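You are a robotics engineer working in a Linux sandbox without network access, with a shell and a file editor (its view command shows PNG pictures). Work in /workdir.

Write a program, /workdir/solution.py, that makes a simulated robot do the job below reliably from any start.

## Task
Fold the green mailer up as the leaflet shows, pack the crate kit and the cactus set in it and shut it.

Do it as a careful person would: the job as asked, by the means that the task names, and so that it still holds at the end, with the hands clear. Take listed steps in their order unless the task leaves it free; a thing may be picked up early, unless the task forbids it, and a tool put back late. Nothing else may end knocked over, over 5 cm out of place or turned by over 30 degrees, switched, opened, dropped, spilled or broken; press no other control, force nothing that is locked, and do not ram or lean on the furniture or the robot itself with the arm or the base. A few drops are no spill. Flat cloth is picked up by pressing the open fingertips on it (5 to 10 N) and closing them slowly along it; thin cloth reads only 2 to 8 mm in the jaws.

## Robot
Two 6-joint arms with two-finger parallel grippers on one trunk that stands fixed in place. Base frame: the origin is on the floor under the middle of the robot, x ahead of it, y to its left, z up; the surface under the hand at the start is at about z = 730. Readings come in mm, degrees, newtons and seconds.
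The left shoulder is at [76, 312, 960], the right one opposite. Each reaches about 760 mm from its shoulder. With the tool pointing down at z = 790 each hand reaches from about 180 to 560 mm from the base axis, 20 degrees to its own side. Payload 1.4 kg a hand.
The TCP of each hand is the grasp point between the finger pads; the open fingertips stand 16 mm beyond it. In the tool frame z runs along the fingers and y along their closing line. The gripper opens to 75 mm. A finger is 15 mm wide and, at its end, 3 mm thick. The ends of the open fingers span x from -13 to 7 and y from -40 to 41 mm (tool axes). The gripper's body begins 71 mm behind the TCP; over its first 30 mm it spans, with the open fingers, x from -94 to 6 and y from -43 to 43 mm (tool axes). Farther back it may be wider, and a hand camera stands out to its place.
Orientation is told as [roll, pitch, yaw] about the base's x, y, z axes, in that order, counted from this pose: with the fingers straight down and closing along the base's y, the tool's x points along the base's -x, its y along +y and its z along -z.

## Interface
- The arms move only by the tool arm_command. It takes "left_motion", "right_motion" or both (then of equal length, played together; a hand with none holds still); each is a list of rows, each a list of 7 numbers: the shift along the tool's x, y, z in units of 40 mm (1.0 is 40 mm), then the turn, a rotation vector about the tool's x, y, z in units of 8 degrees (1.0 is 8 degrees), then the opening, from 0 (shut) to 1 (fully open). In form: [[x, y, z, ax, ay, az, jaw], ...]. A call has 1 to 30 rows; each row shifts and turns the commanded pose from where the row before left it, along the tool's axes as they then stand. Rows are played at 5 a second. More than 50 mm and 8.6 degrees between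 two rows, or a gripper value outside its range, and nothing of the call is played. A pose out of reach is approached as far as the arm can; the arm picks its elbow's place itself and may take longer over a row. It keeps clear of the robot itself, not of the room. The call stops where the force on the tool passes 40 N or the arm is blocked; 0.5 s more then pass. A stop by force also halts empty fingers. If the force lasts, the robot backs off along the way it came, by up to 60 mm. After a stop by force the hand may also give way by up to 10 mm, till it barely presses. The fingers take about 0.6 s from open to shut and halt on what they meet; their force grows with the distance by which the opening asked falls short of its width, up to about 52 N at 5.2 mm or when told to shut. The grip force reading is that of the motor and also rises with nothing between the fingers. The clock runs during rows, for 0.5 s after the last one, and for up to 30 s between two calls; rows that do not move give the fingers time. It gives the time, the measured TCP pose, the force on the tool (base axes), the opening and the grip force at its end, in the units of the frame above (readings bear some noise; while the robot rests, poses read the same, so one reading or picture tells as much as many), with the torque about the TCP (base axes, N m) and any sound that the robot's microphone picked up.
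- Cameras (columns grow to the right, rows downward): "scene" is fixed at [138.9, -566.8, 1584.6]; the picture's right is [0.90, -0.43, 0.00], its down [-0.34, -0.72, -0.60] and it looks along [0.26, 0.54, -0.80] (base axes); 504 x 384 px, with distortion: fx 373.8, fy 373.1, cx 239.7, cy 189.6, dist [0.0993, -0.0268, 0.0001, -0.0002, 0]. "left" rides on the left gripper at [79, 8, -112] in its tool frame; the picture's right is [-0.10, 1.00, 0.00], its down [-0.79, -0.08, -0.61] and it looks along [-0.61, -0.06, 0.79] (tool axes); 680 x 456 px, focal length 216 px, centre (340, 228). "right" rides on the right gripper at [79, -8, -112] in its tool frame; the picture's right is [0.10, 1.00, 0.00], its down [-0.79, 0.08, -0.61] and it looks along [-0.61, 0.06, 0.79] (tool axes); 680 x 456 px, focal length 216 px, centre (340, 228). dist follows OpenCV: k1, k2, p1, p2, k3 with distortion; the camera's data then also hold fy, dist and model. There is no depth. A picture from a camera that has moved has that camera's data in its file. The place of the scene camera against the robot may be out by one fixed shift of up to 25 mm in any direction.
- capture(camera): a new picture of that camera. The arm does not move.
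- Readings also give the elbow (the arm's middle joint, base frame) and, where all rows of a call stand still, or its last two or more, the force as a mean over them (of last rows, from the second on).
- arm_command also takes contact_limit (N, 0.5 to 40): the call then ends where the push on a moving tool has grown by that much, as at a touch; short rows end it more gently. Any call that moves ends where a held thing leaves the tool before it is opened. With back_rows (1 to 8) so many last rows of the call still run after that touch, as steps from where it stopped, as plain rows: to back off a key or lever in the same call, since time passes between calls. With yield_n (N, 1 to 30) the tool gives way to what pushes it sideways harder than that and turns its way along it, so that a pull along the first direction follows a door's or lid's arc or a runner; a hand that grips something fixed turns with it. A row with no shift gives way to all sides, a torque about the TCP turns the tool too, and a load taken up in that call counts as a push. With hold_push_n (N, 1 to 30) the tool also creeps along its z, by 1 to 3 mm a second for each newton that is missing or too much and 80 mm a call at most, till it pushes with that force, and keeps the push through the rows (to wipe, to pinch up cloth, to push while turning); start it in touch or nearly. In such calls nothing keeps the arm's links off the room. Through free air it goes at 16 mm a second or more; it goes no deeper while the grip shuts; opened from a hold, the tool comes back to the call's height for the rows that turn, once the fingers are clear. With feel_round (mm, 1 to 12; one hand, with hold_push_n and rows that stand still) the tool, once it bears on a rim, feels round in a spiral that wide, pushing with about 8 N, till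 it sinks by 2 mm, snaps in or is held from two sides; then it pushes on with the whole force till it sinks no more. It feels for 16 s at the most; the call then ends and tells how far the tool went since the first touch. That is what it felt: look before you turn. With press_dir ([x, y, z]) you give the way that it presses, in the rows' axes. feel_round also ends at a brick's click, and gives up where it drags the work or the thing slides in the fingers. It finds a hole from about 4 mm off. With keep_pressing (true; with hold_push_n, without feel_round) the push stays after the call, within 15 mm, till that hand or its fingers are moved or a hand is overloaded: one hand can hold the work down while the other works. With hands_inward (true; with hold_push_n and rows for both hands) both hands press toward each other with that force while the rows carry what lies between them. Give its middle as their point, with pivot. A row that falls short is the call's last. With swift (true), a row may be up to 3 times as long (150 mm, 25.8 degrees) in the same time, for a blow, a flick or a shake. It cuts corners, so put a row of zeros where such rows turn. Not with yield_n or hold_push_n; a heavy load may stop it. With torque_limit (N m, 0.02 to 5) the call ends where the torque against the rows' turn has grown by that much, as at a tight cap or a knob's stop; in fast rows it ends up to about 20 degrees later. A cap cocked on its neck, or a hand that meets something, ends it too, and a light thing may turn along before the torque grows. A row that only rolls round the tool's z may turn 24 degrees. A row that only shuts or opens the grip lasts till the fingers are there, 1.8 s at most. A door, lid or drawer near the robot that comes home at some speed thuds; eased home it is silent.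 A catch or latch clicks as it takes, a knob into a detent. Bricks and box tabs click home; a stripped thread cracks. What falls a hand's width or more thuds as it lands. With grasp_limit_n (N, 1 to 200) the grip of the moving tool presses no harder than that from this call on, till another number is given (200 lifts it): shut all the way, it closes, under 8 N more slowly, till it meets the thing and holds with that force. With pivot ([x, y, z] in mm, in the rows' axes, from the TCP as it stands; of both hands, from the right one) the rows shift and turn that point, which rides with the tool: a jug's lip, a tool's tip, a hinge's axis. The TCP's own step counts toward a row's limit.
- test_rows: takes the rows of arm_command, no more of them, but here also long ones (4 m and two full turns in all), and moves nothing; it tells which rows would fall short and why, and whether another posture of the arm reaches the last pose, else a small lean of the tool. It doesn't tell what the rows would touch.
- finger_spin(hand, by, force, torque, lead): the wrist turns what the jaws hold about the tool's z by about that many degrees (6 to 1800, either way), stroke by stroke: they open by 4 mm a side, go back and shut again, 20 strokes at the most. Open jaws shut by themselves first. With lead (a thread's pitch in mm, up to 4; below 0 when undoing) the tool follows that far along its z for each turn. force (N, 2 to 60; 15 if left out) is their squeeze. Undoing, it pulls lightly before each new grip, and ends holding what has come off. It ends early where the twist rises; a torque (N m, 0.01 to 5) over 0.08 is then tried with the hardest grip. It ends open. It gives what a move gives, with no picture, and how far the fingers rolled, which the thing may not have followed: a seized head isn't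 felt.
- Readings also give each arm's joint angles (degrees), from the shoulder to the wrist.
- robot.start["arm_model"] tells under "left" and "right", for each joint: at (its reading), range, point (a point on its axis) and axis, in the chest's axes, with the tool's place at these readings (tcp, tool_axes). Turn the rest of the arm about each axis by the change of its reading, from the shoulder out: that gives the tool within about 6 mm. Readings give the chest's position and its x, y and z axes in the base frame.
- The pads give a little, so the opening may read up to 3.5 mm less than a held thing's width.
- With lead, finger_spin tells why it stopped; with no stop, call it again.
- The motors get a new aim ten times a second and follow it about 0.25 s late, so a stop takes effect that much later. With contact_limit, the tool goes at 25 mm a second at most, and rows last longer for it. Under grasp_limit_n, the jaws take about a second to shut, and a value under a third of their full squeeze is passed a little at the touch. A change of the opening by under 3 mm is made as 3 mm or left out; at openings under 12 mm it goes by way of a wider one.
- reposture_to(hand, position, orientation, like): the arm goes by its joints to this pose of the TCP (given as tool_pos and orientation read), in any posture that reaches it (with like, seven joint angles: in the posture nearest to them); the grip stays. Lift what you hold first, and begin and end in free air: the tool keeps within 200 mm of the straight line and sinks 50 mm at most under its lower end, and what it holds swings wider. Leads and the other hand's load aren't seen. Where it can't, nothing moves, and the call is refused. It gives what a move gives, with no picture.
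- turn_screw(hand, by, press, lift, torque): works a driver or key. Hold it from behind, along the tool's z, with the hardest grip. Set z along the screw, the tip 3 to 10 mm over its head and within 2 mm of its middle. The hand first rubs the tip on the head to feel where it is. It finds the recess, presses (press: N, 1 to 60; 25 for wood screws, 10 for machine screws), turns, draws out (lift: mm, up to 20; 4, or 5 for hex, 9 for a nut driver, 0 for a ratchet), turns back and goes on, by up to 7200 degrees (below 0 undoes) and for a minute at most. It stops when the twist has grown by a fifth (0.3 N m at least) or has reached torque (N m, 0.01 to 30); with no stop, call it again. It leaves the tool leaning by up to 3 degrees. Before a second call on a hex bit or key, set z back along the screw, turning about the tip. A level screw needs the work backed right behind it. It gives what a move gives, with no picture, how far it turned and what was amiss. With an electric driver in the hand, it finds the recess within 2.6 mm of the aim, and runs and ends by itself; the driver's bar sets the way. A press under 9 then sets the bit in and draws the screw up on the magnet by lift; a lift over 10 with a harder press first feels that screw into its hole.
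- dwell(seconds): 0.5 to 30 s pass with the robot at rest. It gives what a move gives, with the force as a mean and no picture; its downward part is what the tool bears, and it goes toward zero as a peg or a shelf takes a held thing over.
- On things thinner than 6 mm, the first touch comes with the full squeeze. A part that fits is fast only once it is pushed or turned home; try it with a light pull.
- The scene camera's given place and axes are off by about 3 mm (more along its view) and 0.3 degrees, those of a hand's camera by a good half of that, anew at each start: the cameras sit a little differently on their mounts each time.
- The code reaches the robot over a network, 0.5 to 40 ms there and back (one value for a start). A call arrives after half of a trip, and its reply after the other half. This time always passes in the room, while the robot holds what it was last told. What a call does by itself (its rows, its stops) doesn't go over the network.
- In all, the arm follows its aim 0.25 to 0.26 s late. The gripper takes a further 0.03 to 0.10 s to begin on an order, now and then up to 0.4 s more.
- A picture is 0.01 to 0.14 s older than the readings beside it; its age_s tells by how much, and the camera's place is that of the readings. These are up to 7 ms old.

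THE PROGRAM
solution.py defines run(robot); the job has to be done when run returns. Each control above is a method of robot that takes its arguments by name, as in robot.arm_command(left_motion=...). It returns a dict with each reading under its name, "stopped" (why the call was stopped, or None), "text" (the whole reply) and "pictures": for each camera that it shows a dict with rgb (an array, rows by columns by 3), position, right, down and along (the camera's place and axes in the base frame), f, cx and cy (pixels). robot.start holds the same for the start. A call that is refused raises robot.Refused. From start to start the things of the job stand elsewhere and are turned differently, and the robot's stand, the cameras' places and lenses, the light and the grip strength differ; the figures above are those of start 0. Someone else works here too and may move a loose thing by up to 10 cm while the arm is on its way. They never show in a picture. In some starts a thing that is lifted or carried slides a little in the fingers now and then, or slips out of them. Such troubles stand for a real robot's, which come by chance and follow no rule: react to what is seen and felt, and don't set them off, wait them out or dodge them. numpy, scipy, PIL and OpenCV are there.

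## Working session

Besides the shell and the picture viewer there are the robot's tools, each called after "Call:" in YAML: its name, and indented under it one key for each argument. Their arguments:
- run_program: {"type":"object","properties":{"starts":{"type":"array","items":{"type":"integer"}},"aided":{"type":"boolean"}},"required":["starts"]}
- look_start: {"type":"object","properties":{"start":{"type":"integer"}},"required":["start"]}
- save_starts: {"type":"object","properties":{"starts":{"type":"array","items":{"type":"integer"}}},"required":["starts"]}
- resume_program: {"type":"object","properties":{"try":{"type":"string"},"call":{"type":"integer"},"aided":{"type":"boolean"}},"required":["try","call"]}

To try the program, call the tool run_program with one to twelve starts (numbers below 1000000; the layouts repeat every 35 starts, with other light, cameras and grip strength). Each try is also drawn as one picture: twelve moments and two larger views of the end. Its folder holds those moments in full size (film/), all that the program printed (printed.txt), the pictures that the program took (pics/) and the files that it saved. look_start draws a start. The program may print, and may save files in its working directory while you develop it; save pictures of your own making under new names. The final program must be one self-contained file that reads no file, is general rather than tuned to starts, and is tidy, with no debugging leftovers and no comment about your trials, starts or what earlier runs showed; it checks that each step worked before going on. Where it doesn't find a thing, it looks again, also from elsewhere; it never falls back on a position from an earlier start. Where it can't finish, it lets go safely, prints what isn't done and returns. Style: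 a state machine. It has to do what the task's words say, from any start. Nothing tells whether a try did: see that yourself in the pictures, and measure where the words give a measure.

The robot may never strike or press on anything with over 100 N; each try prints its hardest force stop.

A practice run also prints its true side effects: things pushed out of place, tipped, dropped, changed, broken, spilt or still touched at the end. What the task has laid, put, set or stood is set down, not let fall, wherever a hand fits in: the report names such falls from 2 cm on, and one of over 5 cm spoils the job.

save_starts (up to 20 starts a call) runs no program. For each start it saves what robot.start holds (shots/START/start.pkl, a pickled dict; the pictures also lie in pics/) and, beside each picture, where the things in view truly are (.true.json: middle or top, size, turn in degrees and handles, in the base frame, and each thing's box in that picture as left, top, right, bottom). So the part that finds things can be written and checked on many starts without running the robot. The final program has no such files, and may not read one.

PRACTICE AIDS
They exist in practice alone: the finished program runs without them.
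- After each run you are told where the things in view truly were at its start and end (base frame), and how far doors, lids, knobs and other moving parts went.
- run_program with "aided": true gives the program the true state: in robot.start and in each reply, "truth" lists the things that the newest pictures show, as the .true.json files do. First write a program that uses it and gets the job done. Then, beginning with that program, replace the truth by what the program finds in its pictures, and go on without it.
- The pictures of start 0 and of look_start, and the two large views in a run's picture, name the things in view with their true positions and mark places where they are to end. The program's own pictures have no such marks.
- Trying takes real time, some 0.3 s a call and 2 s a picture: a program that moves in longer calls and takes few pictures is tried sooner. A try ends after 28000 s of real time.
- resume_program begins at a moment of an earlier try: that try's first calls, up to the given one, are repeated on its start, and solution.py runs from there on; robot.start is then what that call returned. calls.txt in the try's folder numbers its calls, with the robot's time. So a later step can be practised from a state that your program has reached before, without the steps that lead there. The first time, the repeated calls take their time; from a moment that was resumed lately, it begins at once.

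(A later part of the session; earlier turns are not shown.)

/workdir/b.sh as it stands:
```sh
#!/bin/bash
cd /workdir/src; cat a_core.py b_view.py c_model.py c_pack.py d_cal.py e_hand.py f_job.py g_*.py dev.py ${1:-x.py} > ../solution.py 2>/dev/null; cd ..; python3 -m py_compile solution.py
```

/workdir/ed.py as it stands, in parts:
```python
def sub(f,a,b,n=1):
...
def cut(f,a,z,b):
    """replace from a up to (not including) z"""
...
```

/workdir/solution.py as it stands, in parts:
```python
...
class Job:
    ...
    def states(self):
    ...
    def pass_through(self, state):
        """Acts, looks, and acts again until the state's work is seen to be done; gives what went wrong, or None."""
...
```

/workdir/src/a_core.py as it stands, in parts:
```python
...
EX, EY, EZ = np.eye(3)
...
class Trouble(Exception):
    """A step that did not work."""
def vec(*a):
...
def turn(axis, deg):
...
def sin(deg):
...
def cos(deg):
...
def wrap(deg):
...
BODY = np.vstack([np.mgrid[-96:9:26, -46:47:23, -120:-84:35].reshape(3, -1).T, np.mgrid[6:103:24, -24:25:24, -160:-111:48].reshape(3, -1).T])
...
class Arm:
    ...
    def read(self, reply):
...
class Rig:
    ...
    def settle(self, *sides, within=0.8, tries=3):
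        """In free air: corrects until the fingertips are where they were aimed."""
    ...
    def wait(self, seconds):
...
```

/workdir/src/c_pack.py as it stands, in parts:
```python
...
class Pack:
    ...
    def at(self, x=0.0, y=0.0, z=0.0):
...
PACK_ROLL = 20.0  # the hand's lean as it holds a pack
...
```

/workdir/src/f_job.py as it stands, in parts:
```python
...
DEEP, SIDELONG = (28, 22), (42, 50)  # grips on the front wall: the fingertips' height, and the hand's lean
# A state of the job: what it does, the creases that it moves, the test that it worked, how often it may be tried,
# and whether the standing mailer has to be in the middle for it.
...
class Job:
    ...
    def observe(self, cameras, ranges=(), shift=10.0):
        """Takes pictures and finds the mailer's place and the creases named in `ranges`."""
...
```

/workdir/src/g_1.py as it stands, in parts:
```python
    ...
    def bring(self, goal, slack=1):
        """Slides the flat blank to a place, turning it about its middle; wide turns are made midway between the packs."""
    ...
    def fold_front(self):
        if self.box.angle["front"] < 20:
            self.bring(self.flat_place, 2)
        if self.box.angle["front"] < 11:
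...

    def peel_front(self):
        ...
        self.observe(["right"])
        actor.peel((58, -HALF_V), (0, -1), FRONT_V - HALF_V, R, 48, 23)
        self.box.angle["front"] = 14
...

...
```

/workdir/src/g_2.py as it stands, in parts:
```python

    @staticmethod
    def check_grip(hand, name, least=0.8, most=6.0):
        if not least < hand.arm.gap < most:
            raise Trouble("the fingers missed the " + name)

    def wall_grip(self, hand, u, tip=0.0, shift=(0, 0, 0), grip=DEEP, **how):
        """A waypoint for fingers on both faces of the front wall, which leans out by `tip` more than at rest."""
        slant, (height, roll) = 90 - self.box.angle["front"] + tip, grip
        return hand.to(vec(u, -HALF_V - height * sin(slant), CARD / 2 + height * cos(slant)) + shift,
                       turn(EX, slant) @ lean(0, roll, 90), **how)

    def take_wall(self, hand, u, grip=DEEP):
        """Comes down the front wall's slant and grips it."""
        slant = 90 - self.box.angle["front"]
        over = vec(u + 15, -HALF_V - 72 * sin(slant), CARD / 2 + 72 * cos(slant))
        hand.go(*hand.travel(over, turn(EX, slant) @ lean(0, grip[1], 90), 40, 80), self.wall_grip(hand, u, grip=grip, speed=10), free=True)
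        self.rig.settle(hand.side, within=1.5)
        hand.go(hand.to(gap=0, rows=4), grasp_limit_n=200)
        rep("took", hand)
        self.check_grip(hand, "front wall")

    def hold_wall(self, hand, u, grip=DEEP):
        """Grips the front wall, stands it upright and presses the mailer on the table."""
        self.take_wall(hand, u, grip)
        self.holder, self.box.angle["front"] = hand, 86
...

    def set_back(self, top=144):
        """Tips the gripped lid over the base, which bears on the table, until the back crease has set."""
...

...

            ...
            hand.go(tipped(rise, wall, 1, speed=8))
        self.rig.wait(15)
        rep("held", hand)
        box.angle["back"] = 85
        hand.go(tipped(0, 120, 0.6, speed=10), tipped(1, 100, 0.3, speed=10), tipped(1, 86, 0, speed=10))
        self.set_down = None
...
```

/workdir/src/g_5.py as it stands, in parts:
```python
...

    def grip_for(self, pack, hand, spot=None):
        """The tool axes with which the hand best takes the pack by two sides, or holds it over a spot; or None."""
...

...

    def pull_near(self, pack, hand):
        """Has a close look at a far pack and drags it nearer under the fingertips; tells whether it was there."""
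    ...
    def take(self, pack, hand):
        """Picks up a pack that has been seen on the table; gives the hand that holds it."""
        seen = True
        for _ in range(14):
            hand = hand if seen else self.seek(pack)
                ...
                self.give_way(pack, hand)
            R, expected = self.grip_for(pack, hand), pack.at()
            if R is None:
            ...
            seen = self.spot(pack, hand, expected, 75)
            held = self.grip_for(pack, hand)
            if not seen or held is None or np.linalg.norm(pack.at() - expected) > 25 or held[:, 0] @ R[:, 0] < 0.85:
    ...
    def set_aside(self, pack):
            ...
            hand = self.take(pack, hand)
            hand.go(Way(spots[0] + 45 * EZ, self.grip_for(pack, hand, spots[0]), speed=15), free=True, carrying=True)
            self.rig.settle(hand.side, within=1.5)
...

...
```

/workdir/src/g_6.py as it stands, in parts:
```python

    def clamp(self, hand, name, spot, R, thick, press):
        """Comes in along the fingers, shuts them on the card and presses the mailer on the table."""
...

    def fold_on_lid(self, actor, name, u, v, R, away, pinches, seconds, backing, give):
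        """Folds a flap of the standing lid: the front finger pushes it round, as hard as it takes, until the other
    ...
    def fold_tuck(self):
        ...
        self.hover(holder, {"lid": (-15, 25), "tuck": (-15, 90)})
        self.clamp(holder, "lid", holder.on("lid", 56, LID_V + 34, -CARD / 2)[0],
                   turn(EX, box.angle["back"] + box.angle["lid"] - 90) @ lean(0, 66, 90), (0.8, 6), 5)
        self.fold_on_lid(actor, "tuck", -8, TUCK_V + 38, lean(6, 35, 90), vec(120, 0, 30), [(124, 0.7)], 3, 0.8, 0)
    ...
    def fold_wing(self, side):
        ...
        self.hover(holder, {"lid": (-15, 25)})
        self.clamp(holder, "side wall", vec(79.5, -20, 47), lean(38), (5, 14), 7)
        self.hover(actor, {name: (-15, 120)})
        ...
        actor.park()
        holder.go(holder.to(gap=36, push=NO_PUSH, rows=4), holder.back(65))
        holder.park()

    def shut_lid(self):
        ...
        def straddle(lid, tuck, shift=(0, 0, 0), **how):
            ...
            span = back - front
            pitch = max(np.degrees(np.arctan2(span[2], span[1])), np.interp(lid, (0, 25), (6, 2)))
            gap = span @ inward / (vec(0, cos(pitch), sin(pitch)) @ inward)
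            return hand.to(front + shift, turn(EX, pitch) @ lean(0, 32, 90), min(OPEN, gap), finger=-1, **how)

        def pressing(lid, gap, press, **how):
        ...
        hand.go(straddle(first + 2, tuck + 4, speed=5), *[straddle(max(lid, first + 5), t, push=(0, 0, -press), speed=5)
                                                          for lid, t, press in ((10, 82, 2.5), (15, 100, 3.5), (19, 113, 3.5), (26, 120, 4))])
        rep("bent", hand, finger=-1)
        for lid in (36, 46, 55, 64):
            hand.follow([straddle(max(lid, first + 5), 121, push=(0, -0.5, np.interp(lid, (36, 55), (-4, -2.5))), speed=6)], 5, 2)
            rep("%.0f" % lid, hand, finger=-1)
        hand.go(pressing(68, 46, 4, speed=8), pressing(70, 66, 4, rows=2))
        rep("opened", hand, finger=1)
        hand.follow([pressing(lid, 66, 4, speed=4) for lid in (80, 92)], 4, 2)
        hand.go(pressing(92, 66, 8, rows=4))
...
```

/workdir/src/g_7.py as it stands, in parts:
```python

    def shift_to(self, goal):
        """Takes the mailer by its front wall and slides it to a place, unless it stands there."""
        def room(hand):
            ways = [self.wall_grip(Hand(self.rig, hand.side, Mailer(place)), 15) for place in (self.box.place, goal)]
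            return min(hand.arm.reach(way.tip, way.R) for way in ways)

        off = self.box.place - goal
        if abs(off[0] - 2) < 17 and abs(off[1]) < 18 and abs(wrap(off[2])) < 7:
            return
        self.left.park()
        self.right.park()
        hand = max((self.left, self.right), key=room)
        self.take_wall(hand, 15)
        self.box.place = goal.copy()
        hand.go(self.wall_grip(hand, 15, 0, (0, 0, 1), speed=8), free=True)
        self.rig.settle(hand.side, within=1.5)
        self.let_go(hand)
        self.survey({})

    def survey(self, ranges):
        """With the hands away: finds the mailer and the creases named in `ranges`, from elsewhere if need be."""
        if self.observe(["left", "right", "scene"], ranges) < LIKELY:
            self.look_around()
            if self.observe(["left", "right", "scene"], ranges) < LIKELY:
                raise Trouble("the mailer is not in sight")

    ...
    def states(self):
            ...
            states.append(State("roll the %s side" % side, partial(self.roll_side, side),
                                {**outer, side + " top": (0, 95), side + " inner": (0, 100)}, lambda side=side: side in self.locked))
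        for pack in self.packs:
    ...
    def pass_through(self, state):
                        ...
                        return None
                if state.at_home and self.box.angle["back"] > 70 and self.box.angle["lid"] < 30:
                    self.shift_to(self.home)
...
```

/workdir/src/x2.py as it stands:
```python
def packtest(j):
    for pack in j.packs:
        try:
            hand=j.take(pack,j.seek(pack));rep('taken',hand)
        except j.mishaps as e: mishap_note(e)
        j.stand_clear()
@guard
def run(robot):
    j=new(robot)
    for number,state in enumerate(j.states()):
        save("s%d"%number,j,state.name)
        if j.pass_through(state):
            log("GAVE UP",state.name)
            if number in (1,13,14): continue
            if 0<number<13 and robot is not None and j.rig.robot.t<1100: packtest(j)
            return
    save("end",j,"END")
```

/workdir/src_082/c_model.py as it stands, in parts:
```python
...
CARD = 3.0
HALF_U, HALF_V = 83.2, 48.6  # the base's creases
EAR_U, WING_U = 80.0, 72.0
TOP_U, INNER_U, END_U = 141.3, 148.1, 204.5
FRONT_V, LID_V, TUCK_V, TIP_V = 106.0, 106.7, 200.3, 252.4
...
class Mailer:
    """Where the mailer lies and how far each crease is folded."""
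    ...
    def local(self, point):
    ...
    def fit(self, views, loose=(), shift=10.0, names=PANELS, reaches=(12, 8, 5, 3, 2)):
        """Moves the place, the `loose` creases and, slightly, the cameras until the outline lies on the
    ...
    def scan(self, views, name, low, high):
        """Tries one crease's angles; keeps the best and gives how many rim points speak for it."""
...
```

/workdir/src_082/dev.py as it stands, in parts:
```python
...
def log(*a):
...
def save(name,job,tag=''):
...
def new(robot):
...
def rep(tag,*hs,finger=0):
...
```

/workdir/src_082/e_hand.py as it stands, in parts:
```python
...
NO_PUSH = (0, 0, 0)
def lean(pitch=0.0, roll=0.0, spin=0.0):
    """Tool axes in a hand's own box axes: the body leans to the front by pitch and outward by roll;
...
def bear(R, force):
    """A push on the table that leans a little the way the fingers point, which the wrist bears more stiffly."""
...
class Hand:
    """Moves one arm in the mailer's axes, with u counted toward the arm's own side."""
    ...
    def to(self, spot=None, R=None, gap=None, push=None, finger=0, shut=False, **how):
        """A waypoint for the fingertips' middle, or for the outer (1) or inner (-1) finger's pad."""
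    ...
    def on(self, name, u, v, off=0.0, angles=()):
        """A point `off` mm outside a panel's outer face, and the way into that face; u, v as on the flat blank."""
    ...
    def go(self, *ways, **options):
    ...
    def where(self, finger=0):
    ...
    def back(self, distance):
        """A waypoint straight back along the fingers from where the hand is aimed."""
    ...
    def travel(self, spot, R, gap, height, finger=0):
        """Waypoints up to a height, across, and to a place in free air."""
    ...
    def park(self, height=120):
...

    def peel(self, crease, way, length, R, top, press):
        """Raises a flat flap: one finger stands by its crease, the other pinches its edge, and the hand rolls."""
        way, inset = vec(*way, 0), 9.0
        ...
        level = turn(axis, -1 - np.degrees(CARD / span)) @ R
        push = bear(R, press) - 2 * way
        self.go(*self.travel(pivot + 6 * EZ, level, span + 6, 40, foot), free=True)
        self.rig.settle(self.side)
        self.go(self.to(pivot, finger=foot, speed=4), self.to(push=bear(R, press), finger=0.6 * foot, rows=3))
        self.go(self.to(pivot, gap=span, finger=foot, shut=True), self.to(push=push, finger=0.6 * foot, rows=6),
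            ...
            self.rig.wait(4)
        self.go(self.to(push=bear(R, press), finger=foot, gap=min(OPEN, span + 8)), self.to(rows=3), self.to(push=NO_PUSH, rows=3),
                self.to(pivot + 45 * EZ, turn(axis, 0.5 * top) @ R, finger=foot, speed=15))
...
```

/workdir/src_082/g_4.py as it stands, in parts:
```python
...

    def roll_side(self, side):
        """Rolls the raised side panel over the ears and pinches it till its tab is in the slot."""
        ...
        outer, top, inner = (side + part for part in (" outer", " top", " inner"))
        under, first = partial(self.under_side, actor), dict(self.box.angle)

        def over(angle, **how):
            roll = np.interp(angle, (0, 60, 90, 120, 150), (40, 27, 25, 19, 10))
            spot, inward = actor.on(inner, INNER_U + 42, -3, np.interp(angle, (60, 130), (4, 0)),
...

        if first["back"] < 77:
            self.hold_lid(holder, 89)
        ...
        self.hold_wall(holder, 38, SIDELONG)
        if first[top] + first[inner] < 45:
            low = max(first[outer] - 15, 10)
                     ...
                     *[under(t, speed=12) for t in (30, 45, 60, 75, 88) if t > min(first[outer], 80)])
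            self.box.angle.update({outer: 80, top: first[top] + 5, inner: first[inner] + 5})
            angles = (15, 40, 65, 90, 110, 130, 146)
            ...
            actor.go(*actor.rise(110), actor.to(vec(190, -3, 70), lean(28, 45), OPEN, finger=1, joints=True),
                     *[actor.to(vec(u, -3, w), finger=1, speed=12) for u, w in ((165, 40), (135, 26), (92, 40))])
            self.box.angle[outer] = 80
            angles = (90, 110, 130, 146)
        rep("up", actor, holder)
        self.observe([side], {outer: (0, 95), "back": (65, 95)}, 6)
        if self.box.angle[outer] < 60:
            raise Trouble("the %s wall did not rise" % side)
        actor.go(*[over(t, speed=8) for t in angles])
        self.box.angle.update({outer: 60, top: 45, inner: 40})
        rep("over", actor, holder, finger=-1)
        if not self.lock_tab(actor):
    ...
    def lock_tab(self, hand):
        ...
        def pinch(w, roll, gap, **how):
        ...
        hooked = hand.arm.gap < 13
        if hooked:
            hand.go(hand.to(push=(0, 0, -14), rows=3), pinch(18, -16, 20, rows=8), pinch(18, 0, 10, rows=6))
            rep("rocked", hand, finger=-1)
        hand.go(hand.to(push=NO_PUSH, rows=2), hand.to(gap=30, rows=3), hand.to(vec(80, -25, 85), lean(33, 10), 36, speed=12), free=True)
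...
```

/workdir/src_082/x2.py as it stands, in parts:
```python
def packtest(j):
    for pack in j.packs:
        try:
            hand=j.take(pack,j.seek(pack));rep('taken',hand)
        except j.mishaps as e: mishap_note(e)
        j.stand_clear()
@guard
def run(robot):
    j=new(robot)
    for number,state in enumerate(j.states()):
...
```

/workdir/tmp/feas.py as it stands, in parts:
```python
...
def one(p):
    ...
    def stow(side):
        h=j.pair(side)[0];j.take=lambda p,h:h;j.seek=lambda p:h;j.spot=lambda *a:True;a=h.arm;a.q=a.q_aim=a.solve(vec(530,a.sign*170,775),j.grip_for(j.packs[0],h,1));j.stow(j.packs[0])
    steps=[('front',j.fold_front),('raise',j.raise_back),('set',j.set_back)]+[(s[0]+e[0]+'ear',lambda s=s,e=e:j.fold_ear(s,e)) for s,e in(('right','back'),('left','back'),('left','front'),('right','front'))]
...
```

```bash
cd /workdir && sed -n 120,262p src/c_model.py; cat src/b_view.py
```

```text
            for w in levels:
                t = (w - o[2]) / (d[:, 2] + 1e-12)
                met = (t > 0) & (t < nearest) & PANELS[name].holds(o[:2] + t[:, None] * d[:, :2])
                nearest[met] = t[met]
        return nearest

    def outline(self, view, names=PANELS):
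        """The rim points that this picture shows: panel, point, pixel, normal, and whether green should end there."""
        frames, parts = self.frames(), []
        for name in names:
            (R, p), (points, normals, cut) = frames[name], RIMS[name]
            face = CARD if (view.p - p) @ R[:, 2] > CARD / 2 else 0.0
            near, far = ((points + EZ * w) @ R.T + p for w in (face, CARD - face))
            facing = np.abs((view.p - near) @ R[:, 2]) > 0.12 * np.linalg.norm(view.p - near, axis=1)
            parts.append((np.full(len(cut), list(PANELS).index(name)), near, far, normals @ R.T,
                          np.cross(normals, EZ) @ R.T, cut, facing))
        owner, near, far, out, along, cut, facing = (np.concatenate(x) for x in zip(*parts))
        uv = view.project(near)
        n = (view.project(near + along) - uv)[:, ::-1] * (1, -1)
        n /= np.linalg.norm(n, axis=1)[:, None] + 1e-9
        n *= np.sign(((view.project(near + out) - uv) * n).sum(1))[:, None]
        band = ((view.project(far) - uv) * n).sum(1)
        thick = ~cut & (band > 0)  # a fold's back is green as well
        near[thick], uv[thick] = far[thick], view.project(far[thick])
        z = (near - view.p) @ view.R[:, 2]
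        ok = facing & (z > 20) & (sample(view.free, uv) > 0.99)
        owner, near, uv, n, band, cut, z = (x[ok] for x in (owner, near, uv, n, band, cut, z))
        ok = self.depth(frames, view.p, view.rays(uv), [CARD / 2]) > z - 4
        inside, close, beyond = (np.isfinite(self.depth(frames, view.p, view.rays(uv + k * n), [0.0, CARD]))
                                 for k in (-3.5, 2.0, 4.5))
        ends = (cut & (band > 1.6)) | ~(close | beyond)
        ok &= inside & (ends | cut)
        return owner[ok], near[ok], uv[ok], n[ok], ends[ok]

    def matches(self, view, reach, names=PANELS):
        """Rim points with their panel, the pixels from there to the green's edge, and the way to it."""
        *rim, ends = self.outline(view, names)
        owner, points, uv, n = (x[ends] for x in rim)
        off, found = view.edges(uv, n, reach)
        return owner, points, np.where(found, off, np.inf), n

    def fit(self, views, loose=(), shift=10.0, names=PANELS, reaches=(12, 8, 5, 3, 2)):
        """Moves the place, the `loose` creases and, slightly, the cameras until the outline lies on the
        pictures' edges; gives the share of the outline that fits."""
        loose, own = list(loose), 3 + len(loose)
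        spread = np.r_[shift, shift, shift / 3, [12.0] * len(loose), np.tile([1.2] * 3 + [0.5] * 3, len(views))]
        first = np.r_[self.place, [self.angle[k] for k in loose], np.zeros(6 * len(views))]
        moves = np.array([[k in lineage(name) for k in loose] for name in PANELS], bool)
        x = np.r_[first[:own], np.ravel([view.nudge for view in views])]
        for reach in reaches:
            frames, rows, errors = self.frames(), [], []
            for number, view in enumerate(views):
                owner, points, off, n = self.matches(view, reach, names)
                pulls = [EX, EY, np.cross(EZ, points - self.at(0, 0, 0)) * np.radians(1)]
                for i, k in enumerate(loose):
                    (R, p), panel = frames[k], PANELS[k]
                    pulls.append(np.cross(R @ panel.axis, points - R @ panel.hinge - p)
                                 * np.radians(1) * moves[owner, i, None])
                pulls += [-EX, -EY, -EZ] + [np.cross(a, view.p - points) * np.radians(1) for a in (EX, EY, EZ)]
                uv, jac = view.project(points), np.zeros((len(n), len(x)))
                jac[:, np.r_[:own, own + 6 * number + np.arange(6)]] = np.column_stack(
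                    [((view.project(points + d) - uv) * n).sum(1) for d in pulls])
                rows.append(jac)
                errors.append(off)
            off = np.concatenate(errors)
            jac, err, step = np.vstack(rows)[np.isfinite(off)], off[np.isfinite(off)], np.zeros(len(x))
            for _ in range(6):
                weight = 0.2 / (1 + ((err - jac @ step) / max(0.7, reach / 4)) ** 2)
                normal = jac.T @ (jac * weight[:, None]) + np.diag(spread ** -2.0)
                step = np.linalg.solve(normal, jac.T @ (err * weight) + (first - x) / spread ** 2)
            x = x + step
            self.place = x[:3].copy()
            self.angle.update(zip(loose, x[3:]))
            for view, nudge in zip(views, x[own:].reshape(-1, 6)):
                view.mend(nudge)
        return (np.abs(err - jac @ step) < 1.5).sum() / max(len(off), 40)

    def support(self, view, names):
        """How many rim points of these panels lie on an edge in the picture, less those that do not."""
        _, _, uv, n, ends = self.outline(view, names)
        off, found = view.edges(uv[ends], n[ends], 4)
        return (1.75 * found * np.exp(-off ** 2 / 8) - 0.75).sum() + (1.5 * view.contrast(uv[~ends], n[~ends]) - 0.6).sum()

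    def scan(self, views, name, low, high):
        """Tries one crease's angles; keeps the best and gives how many rim points speak for it."""
        names = [k for k in PANELS if name in lineage(k)]
        angles, scores = np.arange(low, high + 0.1, 2.0 if len(names) > 2 else 3.0), []
        for angle in angles:
            self.angle[name] = angle
            scores.append(sum(self.support(view, names) for view in views))
        self.angle[name] = angles[np.argmax(scores)]
        return max(scores)

    def track(self, views, ranges, shift):
        """Finds the place and the creases that lie somewhere in their ranges; gives the share that fits."""
        steady = [k for k in PANELS if not set(lineage(k)) & set(ranges)]
        for names in (steady, PANELS):
            self.fit(views, (), shift, names)
            for name, span in ranges.items():
                self.scan(views, name, *span)
        return self.fit(views, ranges, shift, reaches=(4, 3, 2))

    def cover(self, views, places):
        """For each place: how well the mailer's shape covers green and leaves the rest free."""
        own = Mailer((0, 0, 0), self.angle).frames()
        grid = np.mgrid[-208:209:13, -104:254:13].reshape(2, -1).T + 0.1
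        body = np.vstack([np.pad(grid[PANELS[name].holds(grid)], ((0, 0), (0, 1))) @ R.T + p + R[:, 2] * CARD / 2
                          for name, (R, p) in own.items()])
        c, s = np.cos(np.radians(places[:, 2:])), np.sin(np.radians(places[:, 2:]))
        points = np.stack([places[:, :1] + c * body[:, 0] - s * body[:, 1],
                           places[:, 1:2] + s * body[:, 0] + c * body[:, 1], 0 * c + body[:, 2]], -1)
        return sum(sample(np.clip((view.green - GREEN) * 40, -1, 1) * view.free, view.project(points)).mean(1)
                   for view in views)

    def search(self, views, span, spin):
        """Looks for the mailer within `span` mm and `spin` degrees of its last place."""
        step = max(span / 12, 4.0)
        while step > 2:
            ks, turns = np.arange(-span, span + 1, step), np.arange(-spin, spin + 0.1, step / 2)
            places = self.place + np.stack(np.meshgrid(ks, ks, turns), -1).reshape(-1, 3)
            scores = np.concatenate([self.cover(views, part) for part in np.array_split(places, len(places) // 2000 + 1)])
            self.place = places[scores.argmax()]
            span, spin, step = step * 1.5, step * 0.75, step / 2.5
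        return scores.max()

    def locate(self, views, ranges, shift, enough):
        """Tracks the mailer, searching ever wider while the outline does not fit; gives the share that fits."""
        guesses = [{name: angle} for name in list(ranges)[:1] for angle in np.linspace(*ranges[name], 6)] or [{}]
        best = (-1.0, None)
        for span, guess in [(0, {})] + [(span, guess) for span in (40, 110) for guess in guesses]:
            trial = Mailer(self.place, {**self.angle, **guess})
            for view in views:
                view.mend(np.zeros(6))
            if span:
                trial.search(views, span, span / 4)
            share = trial.track(views, ranges, 10 if span else shift)
            if share > best[0] + 0.02:
                best = share, trial
            if share > enough:
                break
        if best[0] > LIKELY:
            self.place, self.angle = best[1].place, best[1].angle
        return best[0]


# ---------------------------------------------------------------- pictures
class View:
    """A picture with its camera; a hand's camera is placed by the arm's calibration."""

    def __init__(self, name, picture, arms, mend=None):
        self.name = name
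        self.rgb = np.asarray(picture["rgb"])
        self.f = vec(picture["f"], picture.get("fy", picture["f"]))
        self.centre = vec(picture["cx"], picture["cy"])
        self.dist = np.asarray(picture.get("dist", np.zeros(5)), float)
        u, _, vt = np.linalg.svd(np.column_stack([picture[k] for k in ("right", "down", "along")]))
        self.R, self.p = u @ vt, np.array(picture["position"], float)
        self.arm = arm = arms.get(name)
        if arm is not None:
            tcp, tool = arm.read_pose
            self.mount = tool.T @ self.R, tool.T @ (self.p - tcp)
            self.q, self.way = arm.q.copy(), arm.way.copy()
            self.torque = arm.weight_torque(self.q)
            self.R, self.p = self.placed(arm.cal)
        elif mend is not None:
            self.R, self.p = mend[0] @ self.R, self.p + mend[1]
        self.nudge = np.zeros(6)
        self.free = self.unhidden(arms)
        f = self.rgb.astype(np.float32)
        self.green = cv2.GaussianBlur((f[..., 1] - f[..., 0]) / (f.sum(-1) + 20), (0, 0), 0.7)
        self.mix = f[..., 1] - 0.85 * f[..., 0]
        self.shade = cv2.GaussianBlur(np.log(f.sum(-1) + 30), (0, 0), 0.7)

    def placed(self, cal):
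        tcp, tool = self.arm.fk(self.q + self.arm.slack(self.q, self.way, cal, self.torque))
        return tool @ rotv(np.radians(cal[9:12])) @ self.mount[0], tcp + tool @ (self.mount[1] + cal[6:9])

    def mend(self, nudge):
        """Shifts (mm) and turns (degrees) the camera by `nudge` from where it was placed."""
        step, self.nudge = nudge - self.nudge, nudge
        self.R, self.p = rotv(np.radians(step[3:])) @ self.R, self.p + step[:3]

    def unhidden(self, arms):
        """1 where the robot itself does not hide the scene."""
        mask = np.ones(self.rgb.shape[:2], np.uint8)
        for arm in arms.values():
            for hull in arm.hulls(whole=arm is not self.arm):
                hull = hull[(hull - self.p) @ self.R[:, 2] > 8]
                if len(hull) > 2:
                    uv = np.clip(self.project(hull), -3000, 3000).astype(np.int32)
                    cv2.fillConvexPoly(mask, cv2.convexHull(uv), 0)
        return cv2.erode(mask, np.ones((7, 7), np.uint8), borderValue=0).astype(np.float32)

    def project(self, points, R=None, p=None):
        c = (points - (self.p if p is None else p)) @ (self.R if R is None else R)
        xy = c[..., :2] / np.maximum(c[..., 2:], 1.0)
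        if self.dist.any():
            r2 = np.minimum((xy * xy).sum(-1, keepdims=True), 2.0)
            xy = xy * (1 + self.dist[0] * r2 + self.dist[1] * r2 * r2)
        return xy * self.f + self.centre

    def rays(self, uv):
        seen = xy = (uv - self.centre) / self.f
        for _ in range(4 * self.dist.any()):
            r2 = np.minimum((xy * xy).sum(-1, keepdims=True), 2.0)
            xy = seen / (1 + self.dist[0] * r2 + self.dist[1] * r2 * r2)
        return np.concatenate([xy, np.ones_like(xy[..., :1])], -1) @ self.R.T

    def on_plane(self, uv, z):
        rays = self.rays(uv)
        return self.p + rays * ((z - self.p[2]) / np.minimum(rays[..., 2:], -1e-3))

    def edges(self, uv, normal, reach):
        """Pixels along each normal to where the green ends, and whether it does."""
        s = np.arange(-reach - 3, reach + 3.01, 0.5)
        line = uv[:, None] + s[None, :, None] * normal[:, None]
        g = sample(self.green, line)
        before, after = g[:, :-12], np.minimum.reduce([g[:, k:len(s) - 12 + k] for k in (8, 10, 12)])
        valid = (before > GREEN) & (after < 0.45 * before) & (sample(self.free, line)[:, 6:-6] > 0.99)
        score = valid * (g[:, 4:-8] - g[:, 8:-4]) * (1 - 0.4 * np.abs(s[6:-6]) / reach)
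        k, rows = score.argmax(1), np.arange(len(uv))[:, None]
        window = sample(self.mix, line)[rows, k[:, None] + np.arange(13)]
        window[:, 6:] = np.minimum.accumulate(window[:, 6:], axis=1)
        share = (window - window[:, -1:]) / np.maximum(window[:, :1] - window[:, -1:], 1e-3)
        return s[k] + 0.5 * (np.clip(share, 0, 1).sum(1) - 0.5), score.max(1) > 0.02

    def contrast(self, uv, normal):
        """From 0 to 1: how plainly card stands out against card at these pixels, by its shade or its cut edge."""
        line = uv[:, None] + np.arange(-3, 3.1)[None, :, None] * normal[:, None]
        shade, green = sample(self.shade, line), sample(self.green, line)
        step = np.abs(shade[:, 3:] - shade[:, :-3])[:, 1:-1].max(1)
        dip = np.minimum(green[:, 0], green[:, -1]) - green[:, 2:-1].min(1)
        return np.clip(np.maximum(step / 0.08, dip / 0.025) - 0.3, 0, 1)


GREEN = 0.05  # the least green index of the card


def sample(image, uv):
    flat = np.clip(uv, -9, 9999).astype(np.float32).reshape(-1, 2)
    rows = np.pad(flat, ((0, -len(flat) % 1000 or 1000), (0, 0))).reshape(-1, 1000, 2)
    return cv2.remap(image, rows, None, cv2.INTER_LINEAR).ravel()[:len(flat)].reshape(uv.shape[:-1])
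```

```bash
cd /workdir && cp -r src src_083 && cat > tmp/ed1.py <<'E'
import sys;sys.path.insert(0,'/workdir')
from ed import *
# peel
sub('e_hand.py','''    def peel(self, crease, way, length, R, top, press):
        """Raises a flat flap: one finger stands by its crease, the other pinches its edge, and the hand rolls."""''',
'''    def peel(self, crease, way, length, R, top, press, ahead):
        """Raises a flat flap: one finger stands by its crease, the other pinches its edge, and the hand rolls.
        The hand presses down with `press` newtons and toward the crease with `ahead`."""''')
sub('e_hand.py','push = bear(R, press) - 2 * way','push, stand = bear(R, press) - ahead * way, bear(R, press) - (ahead - 2) * way')
sub('e_hand.py','self.to(push=bear(R, press), finger=0.6 * foot, rows=3))','self.to(push=stand, finger=0.6 * foot, rows=3))')
sub('e_hand.py','self.go(self.to(push=bear(R, press), finger=foot, gap=min','self.go(self.to(push=stand, finger=foot, gap=min')
sub('g_1.py','''        actor.peel((58, -HALF_V), (0, -1), FRONT_V - HALF_V, R, 48, 23)''',
'''        ahead = np.interp(self.box.place[0], (335, 368), (6, 2))  # keeps the arm's aim off the robot's stand
        actor.peel((58, -HALF_V), (0, -1), FRONT_V - HALF_V, R, 48, 23, ahead)''')
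sub('g_1.py','self.bring(self.flat_place, 2)','self.bring(self.flat_place, 2 if self.box.place[0] > 345 else 1)')
# back wall
cut('g_2.py','    def set_back(self, top=144):','        self.rig.wait(15)','''    def set_back(self):
        """Tips the gripped lid over the base, which bears on the table, until the back crease has set."""
        hand, box = self.left, self.box

        def tipped(rise, wall, bend=0, press=0, **how):
            lid = wall + bend
            spot = vec(15, -HALF_V, CARD / 2) + sum(r * vec(0, cos(t), sin(t)) for r, t in ((97, rise), (58, wall), (82, lid)))
            return hand.to(spot, turn(EX, lid - 90) @ lean(0, 34, 90), push=(0, 0, -press), **how)

        box.place = self.home.copy()
        self.set_down = hand, [tipped(1, 86, speed=10)]
        hand.go(tipped(45, 98, speed=10), tipped(60, 120, speed=10))
        for rise, wall in ((40, 124), (20, 128), (0, 132), (0, 142)):
            hand.go(tipped(rise, wall, 7, 2.5, speed=8))
        hand.go(tipped(0, 147, 3, 7.5, rows=5))
''')
sub('g_2.py','self.rig.wait(15)','self.rig.wait(20)')
sub('g_2.py','hand.go(tipped(0, 120, 0.6, speed=10), tipped(1, 100, 0.3, speed=10), tipped(1, 86, 0, speed=10))',
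 'hand.go(tipped(0, 140, 6, 2.5, rows=3), tipped(0, 120, 4, 1.5, speed=10), tipped(1, 100, 2, 0.7, speed=10), tipped(1, 86, speed=10))')
# roll retry
cut('g_4.py','        def over(angle, **how):','        if first["back"] < 77:','''        again = first[top] + first[inner] > 45  # rolled before, and sprung open

        def over(angle, **how):
            roll = np.interp(angle, (0, 60, 90, 120, 150), (40, 27, 25, 19, 10))
            spot, inward = actor.on(inner, INNER_U + 42, -3, np.interp(angle, (60, 130), (4, 0)),
                                    {outer: 90, top: min(angle, 90), inner: max(0, angle - 90)})
            outside = 84 if again else np.interp(angle, (0, 45, 90, 130), (80, 94, 93, 87))
            push = inward * np.interp(angle, (90, 140), (1.5, 0)) - EX * again * np.interp(angle, (110, 146), (2.5, 0))
            return actor.to(spot, lean(33, roll), max(0.0, (outside - spot[0]) / cos(roll)), push, finger=-1, **how)

''')
sub('g_4.py','if first[top] + first[inner] < 45:','if not again:')
sub('g_4.py','''((165, 40), (135, 26), (92, 40))])
            self.box.angle[outer] = 80
            angles = (90, 110, 130, 146)''','''((165, 40), (135, 26), (96, 38))], over(90, speed=6))
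            self.box.angle[outer] = 86
            angles = (110, 130, 146)''')
sub('g_4.py','''        self.box.angle.update({outer: 60, top: 45, inner: 40})
''','''        self.box.angle.update({outer: 52, top: 44, inner: 68})
''')
sub('g_4.py','''        if hooked:
            hand.go(hand.to(push=(0, 0, -14), rows=3), pinch(18, -16, 20, rows=8), pinch(18, 0, 10, rows=6))
''','''        for press in (14, 20) * hooked:
            if self.rig.clicks > self.heard:
                break
            hand.go(hand.to(push=(0, 0, -press), rows=3), pinch(18, -16, 20, rows=8), pinch(18, 0, 10, rows=6))
''')
sub('g_7.py','''{**outer, side + " top": (0, 95), side + " inner": (0, 100)}, lambda''','''outer, lambda''')
# grips on packs
cut('g_5.py','    def grip_for(self, pack, hand, spot=None):','    def pull_near','''    @staticmethod
    def pack_grip(hand, yaw):
        """Tool axes that lean to the hand's own side and close across a pack turned by `yaw`."""
        return turn(EZ, yaw) @ (hand.flip[:, None] * lean(0, PACK_ROLL, 90) * vec(1, hand.flip[0], 1))

    def grip_for(self, pack, hand, chosen=None):
        """The tool axes with which the hand best takes the pack by two sides, or None; a grip once chosen is preferred."""
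        def room(R):
            u, v, w = self.box.local(pack.at(z=7) + BODY @ R.T).T
            from_walls = np.max([np.abs(u) - HALF_U, np.abs(v) - HALF_V, w - 60], 0)
            from_lid = np.maximum(np.abs(u) - WING_U - 50, np.abs(v - HALF_V) - 14)
            apart = np.minimum(from_walls, from_lid).min() if self.locked else 99
            reach = min(hand.arm.reach(pack.at(z=z), R) for z in (5, 90))
            same = chosen is not None and R[:, 0] @ chosen[:, 0] > 0.85
            return min(reach - 7, apart - 10) > -4 * same, same, min(apart, 25), reach

        for askew in ((0,), (-9, 9)):
            best = max((self.pack_grip(hand, pack.place[2] + yaw + off)
                        for yaw in range(0, 360, 180 if pack.half[0] > 30 else 90) for off in askew), key=room)
            if room(best)[0]:
                return best
        return None

''')
sub('g_5.py','''        seen = True
        for _ in range(14):''','''        seen, R = True, None
        for _ in range(14):''')
sub('g_5.py','R, expected = self.grip_for(pack, hand), pack.at()','R, expected = self.grip_for(pack, hand, R), pack.at()')
sub('g_5.py','held = self.grip_for(pack, hand)','held = self.grip_for(pack, hand, R)')
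sub('g_5.py','self.grip_for(pack, hand, spots[0])','self.pack_grip(hand, 30 * hand.arm.sign - 90)')
# side grip
cut('g_6.py','    def clamp(self','    def fold_on_lid','''    def clamp(self, hand, name, spot, R, aside, thick, press):
        """Comes in from a place `aside`, shuts the fingers on the card and presses the mailer on the table."""
        hand.go(*hand.travel(spot + aside, R, 40, 90), free=True)
        self.rig.settle(hand.side, within=2)
        hand.go(hand.to(spot, speed=10), hand.to(gap=0, rows=6), hand.to(push=(0, 0, -press), rows=3), grasp_limit_n=200)
        rep("clamp", hand)
        self.holder = hand
        self.check_grip(hand, name, *thick)

    def side_grip(self, hand):
        """Place and tool axes for fingers on both faces of a side wall, and the room that they leave the arm;
        the hand leans forward, out of the tuck's way."""
        for pitch in np.arange(38 + np.clip(self.box.angle["lid"] - 5, 0, 9), 33, -1.5):
            spot, R = vec(79.5, -20 + 0.45 * (pitch - 38), 47), lean(pitch)
            room = min(hand.arm.reach(way.tip, way.R) for way in (hand.to(spot + OVER_SIDE, R), hand.to(spot)))
            if room > -1:
                break
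        return spot, R, room

    def hold_side(self, hand, press):
        spot, R, _ = self.side_grip(hand)
        self.clamp(hand, "side wall", spot, R, OVER_SIDE, (5, 14), press)
        return spot

    @staticmethod
    def leave_side(hand):
        hand.go(hand.to(gap=36, push=NO_PUSH, rows=4), hand.to(hand.where() + OVER_SIDE, speed=15))
        hand.park()

''')
sub('f_job.py','# A state of the job:','OVER_SIDE = vec(0, -24, 62)  # from where the hand comes down on a side wall\n# A state of the job:')
sub('g_6.py','''        self.clamp(holder, "lid", holder.on("lid", 56, LID_V + 34, -CARD / 2)[0],
                   turn(EX, box.angle["back"] + box.angle["lid"] - 90) @ lean(0, 66, 90), (0.8, 6), 5)''',
'''        R = turn(EX, box.angle["back"] + box.angle["lid"] - 90) @ lean(0, 66, 90)
        self.clamp(holder, "lid", holder.on("lid", 56, LID_V + 34, -CARD / 2)[0], R, -65 * R[:, 2], (0.8, 6), 5)''')
sub('g_6.py','''self.clamp(holder, "side wall", vec(79.5, -20, 47), lean(38), (5, 14), 7)''','self.hold_side(holder, 7)')
sub('g_6.py','''        holder.go(holder.to(gap=36, push=NO_PUSH, rows=4), holder.back(65))
        holder.park()
''','''        self.leave_side(holder)
''')
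# shut
sub('g_6.py','''            pitch = max(np.degrees(np.arctan2(span[2], span[1])), np.interp(lid, (0, 25), (6, 2)))
''','''            pitch = max(np.degrees(np.arctan2(span[2], span[1])), np.interp(lid, (0, 25), (6, 2)))
            if tuck > 115:  # a stiff lid is tipped by its top, with the finger flat behind it
                pitch = max(pitch, min(33, lid - 3 - 2 * max(0, first - 6)))
''')
sub('g_6.py','((10, 82, 2.5), (15, 100, 3.5), (19, 113, 3.5), (26, 120, 4))','((9, 82, 2.5), (13, 100, 3.5), (17, 114, 3.5), (24, 121, 4))')
sub('g_6.py','for lid in (36, 46, 55, 64):','for lid in (36, 46, 56, 66):')
sub('g_6.py','hand.go(pressing(68, 46, 4, speed=8), pressing(70, 66, 4, rows=2))','hand.go(pressing(70, 46, 5.5, speed=8), pressing(72, 66, 5.5, rows=2))')
sub('g_6.py','pressing(lid, 66, 4, speed=4)','pressing(lid, 66, 5.5, speed=4)')
cut('g_7.py','    def shift_to(self, goal):','    def survey','''    def shift_to(self, goal):
        """Slides the mailer to a place, unless it stands there: by its front wall or, once the tuck hangs over that, by a side."""
        def room(hand):
            hands = [Hand(self.rig, hand.side, Mailer(place)) for place in (self.box.place, goal)]
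            if by_side:
                return min(self.side_grip(there)[2] for there in hands)
            return min(hand.arm.reach(way.tip, way.R) for way in (self.wall_grip(there, 15) for there in hands))

        off, by_side = self.box.place - goal, self.box.angle["tuck"] > 30
        if abs(off[0] - 2) < 17 and abs(off[1]) < 18 and abs(wrap(off[2])) < 7:
            return
        self.left.park()
        self.right.park()
        hand = max((self.left, self.right), key=room)
        if by_side:
            spot = self.hold_side(hand, 0)
        else:
            self.take_wall(hand, 15)
        self.box.place = goal.copy()
        hand.go(hand.to(spot + EZ, speed=8) if by_side else self.wall_grip(hand, 15, 0, EZ, speed=8), free=True)
        self.rig.settle(hand.side, within=1.5)
        (self.leave_side if by_side else self.let_go)(hand)
        self.survey({})

''')
sub('g_7.py','self.box.angle["lid"] < 30','self.box.angle["lid"] < 18')
E
cat ed.py; python3 tmp/ed1.py && ./b.sh x2.py && sed -i 's/j.grip_for(j.packs\[0\],h,1)/j.pack_grip(h,30*h.arm.sign-90)/' tmp/feas.py && time python3 tmp/feas.py "[(387,0),(402,0),(402,18),(402,-18),(420,0),(432,15),(432,-15),(370,0)]"
```

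```text
def sub(f,a,b,n=1):
    s=open('/workdir/src/'+f).read();assert a in s,(f,a);open('/workdir/src/'+f,'w').write(s.replace(a,b) if n==0 else s.replace(a,b,n))
def cut(f,a,z,b):
    """replace from a up to (not including) z"""
    s=open('/workdir/src/'+f).read();i=s.index(a);k=s.index(z,i) if z else len(s);open('/workdir/src/'+f,'w').write(s[:i]+b+s[k:])
(387, 0) 
(402, 0) 
(402, 18) 
(402, -18) 
(420, 0) 
(432, 15) 
(432, -15) 
(370, 0) set:plank1
real	0m12.775s
user	0m24.820s
sys	0m0.232s
```

```bash
cd /workdir && cat > tmp/sp.py <<'E'
exec(open('/workdir/tmp/lib.py').read())
import re
for d in sorted(glob.glob('runs/083_start*')):
    t=open(d+'/log.txt').read().split('\n');obs=[]
    for i,l in enumerate(t):
        if l.startswith(('CK s10','CK s12')): obs.append((int(t[i-1].split()[0]),'right' if 's10' in l else 'left'))
        if 'RETRY the right tab' in l and 'seen' in t[i+1]: obs.append((int(t[i+1].split()[0]),'right'))
    for n,side in obs:
        vs,m,tr=ob(d[5:]+f'/ob_{n:03d}.pkl');m.fit(vs,(),10);out=[]
        for a,b in((2,2),(44,68)):
            s=Mailer(m.place,{**m.angle,side+' top':a,side+' inner':b});sc=s.scan(vs,side+' outer',10,92);out.append((round(sc),s.angle[side+' outer']))
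        print(d[-3:],n,side,[round(tr[side+k]) for k in(' outer',' top',' inner')],out)
E
python3 tmp/sp.py
```

```text
177 263 right [32, 1, 1] [(111, np.float64(30.0)), (28, np.float64(92.0))]
177 305 left [33, 1, 1] [(151, np.float64(32.0)), (8, np.float64(16.0))]
184 274 right [32, 1, 1] [(105, np.float64(30.0)), (24, np.float64(92.0))]
184 336 left [34, 1, 1] [(99, np.float64(32.0)), (45, np.float64(92.0))]
189 326 right [31, 1, 1] [(102, np.float64(30.0)), (20, np.float64(92.0))]
189 372 left [32, 1, 1] [(87, np.float64(30.0)), (8, np.float64(92.0))]
195 261 right [32, 1, 1] [(89, np.float64(32.0)), (26, np.float64(92.0))]
195 306 left [32, 1, 1] [(80, np.float64(30.0)), (39, np.float64(92.0))]
198 258 right [32, 1, 1] [(110, np.float64(32.0)), (24, np.float64(18.0))]
198 307 left [32, 1, 1] [(166, np.float64(32.0)), (8, np.float64(22.0))]
202 253 right [32, 1, 1] [(91, np.float64(32.0)), (19, np.float64(90.0))]
202 299 left [33, 1, 1] [(111, np.float64(32.0)), (65, np.float64(92.0))]
205 272 right [32, 1, 1] [(116, np.float64(30.0)), (5, np.float64(92.0))]
205 319 right [50, 42, 64] [(-12, np.float64(90.0)), (84, np.float64(92.0))]
205 347 right [50, 10, 68] [(-19, np.float64(70.0)), (57, np.float64(48.0))]
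205 381 right [50, 10, 68] [(1, np.float64(86.0)), (27, np.float64(92.0))]
206 260 right [32, 1, 1] [(93, np.float64(32.0)), (21, np.float64(92.0))]
206 321 right [51, 42, 65] [(19, np.float64(92.0)), (111, np.float64(92.0))]
206 351 right [50, 14, 66] [(-2, np.float64(84.0)), (20, np.float64(92.0))]
206 382 right [50, 14, 66] [(8, np.float64(92.0)), (39, np.float64(92.0))]
207 249 right [32, 1, 1] [(124, np.float64(32.0)), (33, np.float64(92.0))]
207 297 right [51, 42, 64] [(33, np.float64(90.0)), (156, np.float64(48.0))]
207 325 right [50, 15, 66] [(21, np.float64(90.0)), (90, np.float64(48.0))]
207 370 right [50, 15, 66] [(34, np.float64(88.0)), (99, np.float64(46.0))]
```

```bash
cd /workdir && cat > tmp/ed2.py <<'E'
import sys;sys.path.insert(0,'/workdir')
from ed import *
sub('g_4.py','''    def roll_side(self, side):''','''    def curled(self, side):
        """Whether the last pictures show the side panel rolled before and sprung open, rather than straight."""
        shapes = [Mailer(self.box.place, {**self.box.angle, side + " top": top, side + " inner": inner}) for top, inner in ((2, 2), (44, 68))]
        straight, rolled = (shape.scan(self.views, side + " outer", 10, 92) for shape in shapes)
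        self.box.angle = shapes[int(rolled > straight)].angle
        return rolled > straight

    def roll_side(self, side):''')
sub('g_4.py','''        under, first = partial(self.under_side, actor), dict(self.box.angle)

        again = first[top] + first[inner] > 45  # rolled before, and sprung open
''','''        under, again = partial(self.under_side, actor), self.curled(side)
        first = dict(self.box.angle)
''')
sub('g_4.py','self.box.angle.update({outer: 80, top: first[top] + 5, inner: first[inner] + 5})','self.box.angle.update({outer: 80, top: 5, inner: 5})')
sub('g_4.py','''        self.observe([side], {outer: (0, 95), "back": (65, 95)}, 6)
        if self.box.angle[outer] < 60:''','''        self.observe([side], {outer: (75 if again else 0, 95), "back": (65, 95)}, 6)
        if self.box.angle[outer] < 60:''')
E
python3 tmp/ed2.py && cat > src/x3.py <<'E'
@guard
def run(robot):
    j=new(robot);n=int(os.getcwd().split('start')[-1].split('/')[0]);plan=FORCE.get(n,'')
    log('FORCE',plan)
    if 'L' in plan:
        def once(hand):
            del j.lock_tab
            def pinch(w, roll, gap, **how): return hand.to(vec(75, -3, w), lean(33, roll), gap, finger=-1, shut=True, **how)
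            hand.go(hand.to(vec(53, -3, 18), lean(33, -7), 37, NO_PUSH, finger=-1, speed=4))
            hand.go(pinch(20, -7, 15, rows=8), pinch(20, 0, 10, rows=4), grasp_limit_n=25);rep("shut", hand, finger=-1)
            hand.go(hand.to(push=NO_PUSH, rows=2), hand.to(gap=30, rows=3), hand.to(vec(80, -25, 85), lean(33, 10), 36, speed=12), free=True);rep("left", hand)
            return False
    for number,state in enumerate(j.states()):
        save("s%d"%number,j,state.name)
        if number==10 and 'L' in plan: j.lock_tab=once
        if number==17 and 'S' in plan: j.shift_to(j.home+vec(26,24,5))
        if number==18 and 'H' in plan:
            real=j.right.follow
            def stop(*a):
                del j.right.follow;real(*a);rep('36',j.right,finger=-1);raise Trouble('forced')
            j.right.follow=stop
        if j.pass_through(state):
            log("GAVE UP",state.name)
            if number in (1,13,14): continue
            return
    save("end",j,"END")
FORCE={221:'',223:'S',229:'L',240:'H',241:'',242:'L',219:'S',212:'H',224:'',216:'LH',244:'',232:''}
E
./b.sh x3.py; python3 tmp/feas.py "[(402,0),(430,15)]"; python3 -c "
for n in (221,223,229,240,241,242,219,212,224,216,244,232): print(n,n%35,end='; ')"
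```

```text
(402, 0) 
(430, 15) 
```

```bash
cd /workdir && ls && cat b.sh && cat x3.py && wc -l src/*.py solution.py
```

```text
__pycache__
b.sh
build.sh
crop.py
d.sh
dry.py
ed.py
film.py
l.sh
old
pics
runs
shots
show.py
side.py
solution.py
src
src_082
src_083
start0
t.sh
tmp
#!/bin/bash
cd /workdir/src; cat a_core.py b_view.py c_model.py c_pack.py d_cal.py e_hand.py f_job.py g_*.py dev.py ${1:-x.py} > ../solution.py 2>/dev/null; cd ..; python3 -m py_compile solution.pycat: x3.py: No such file or directory
```

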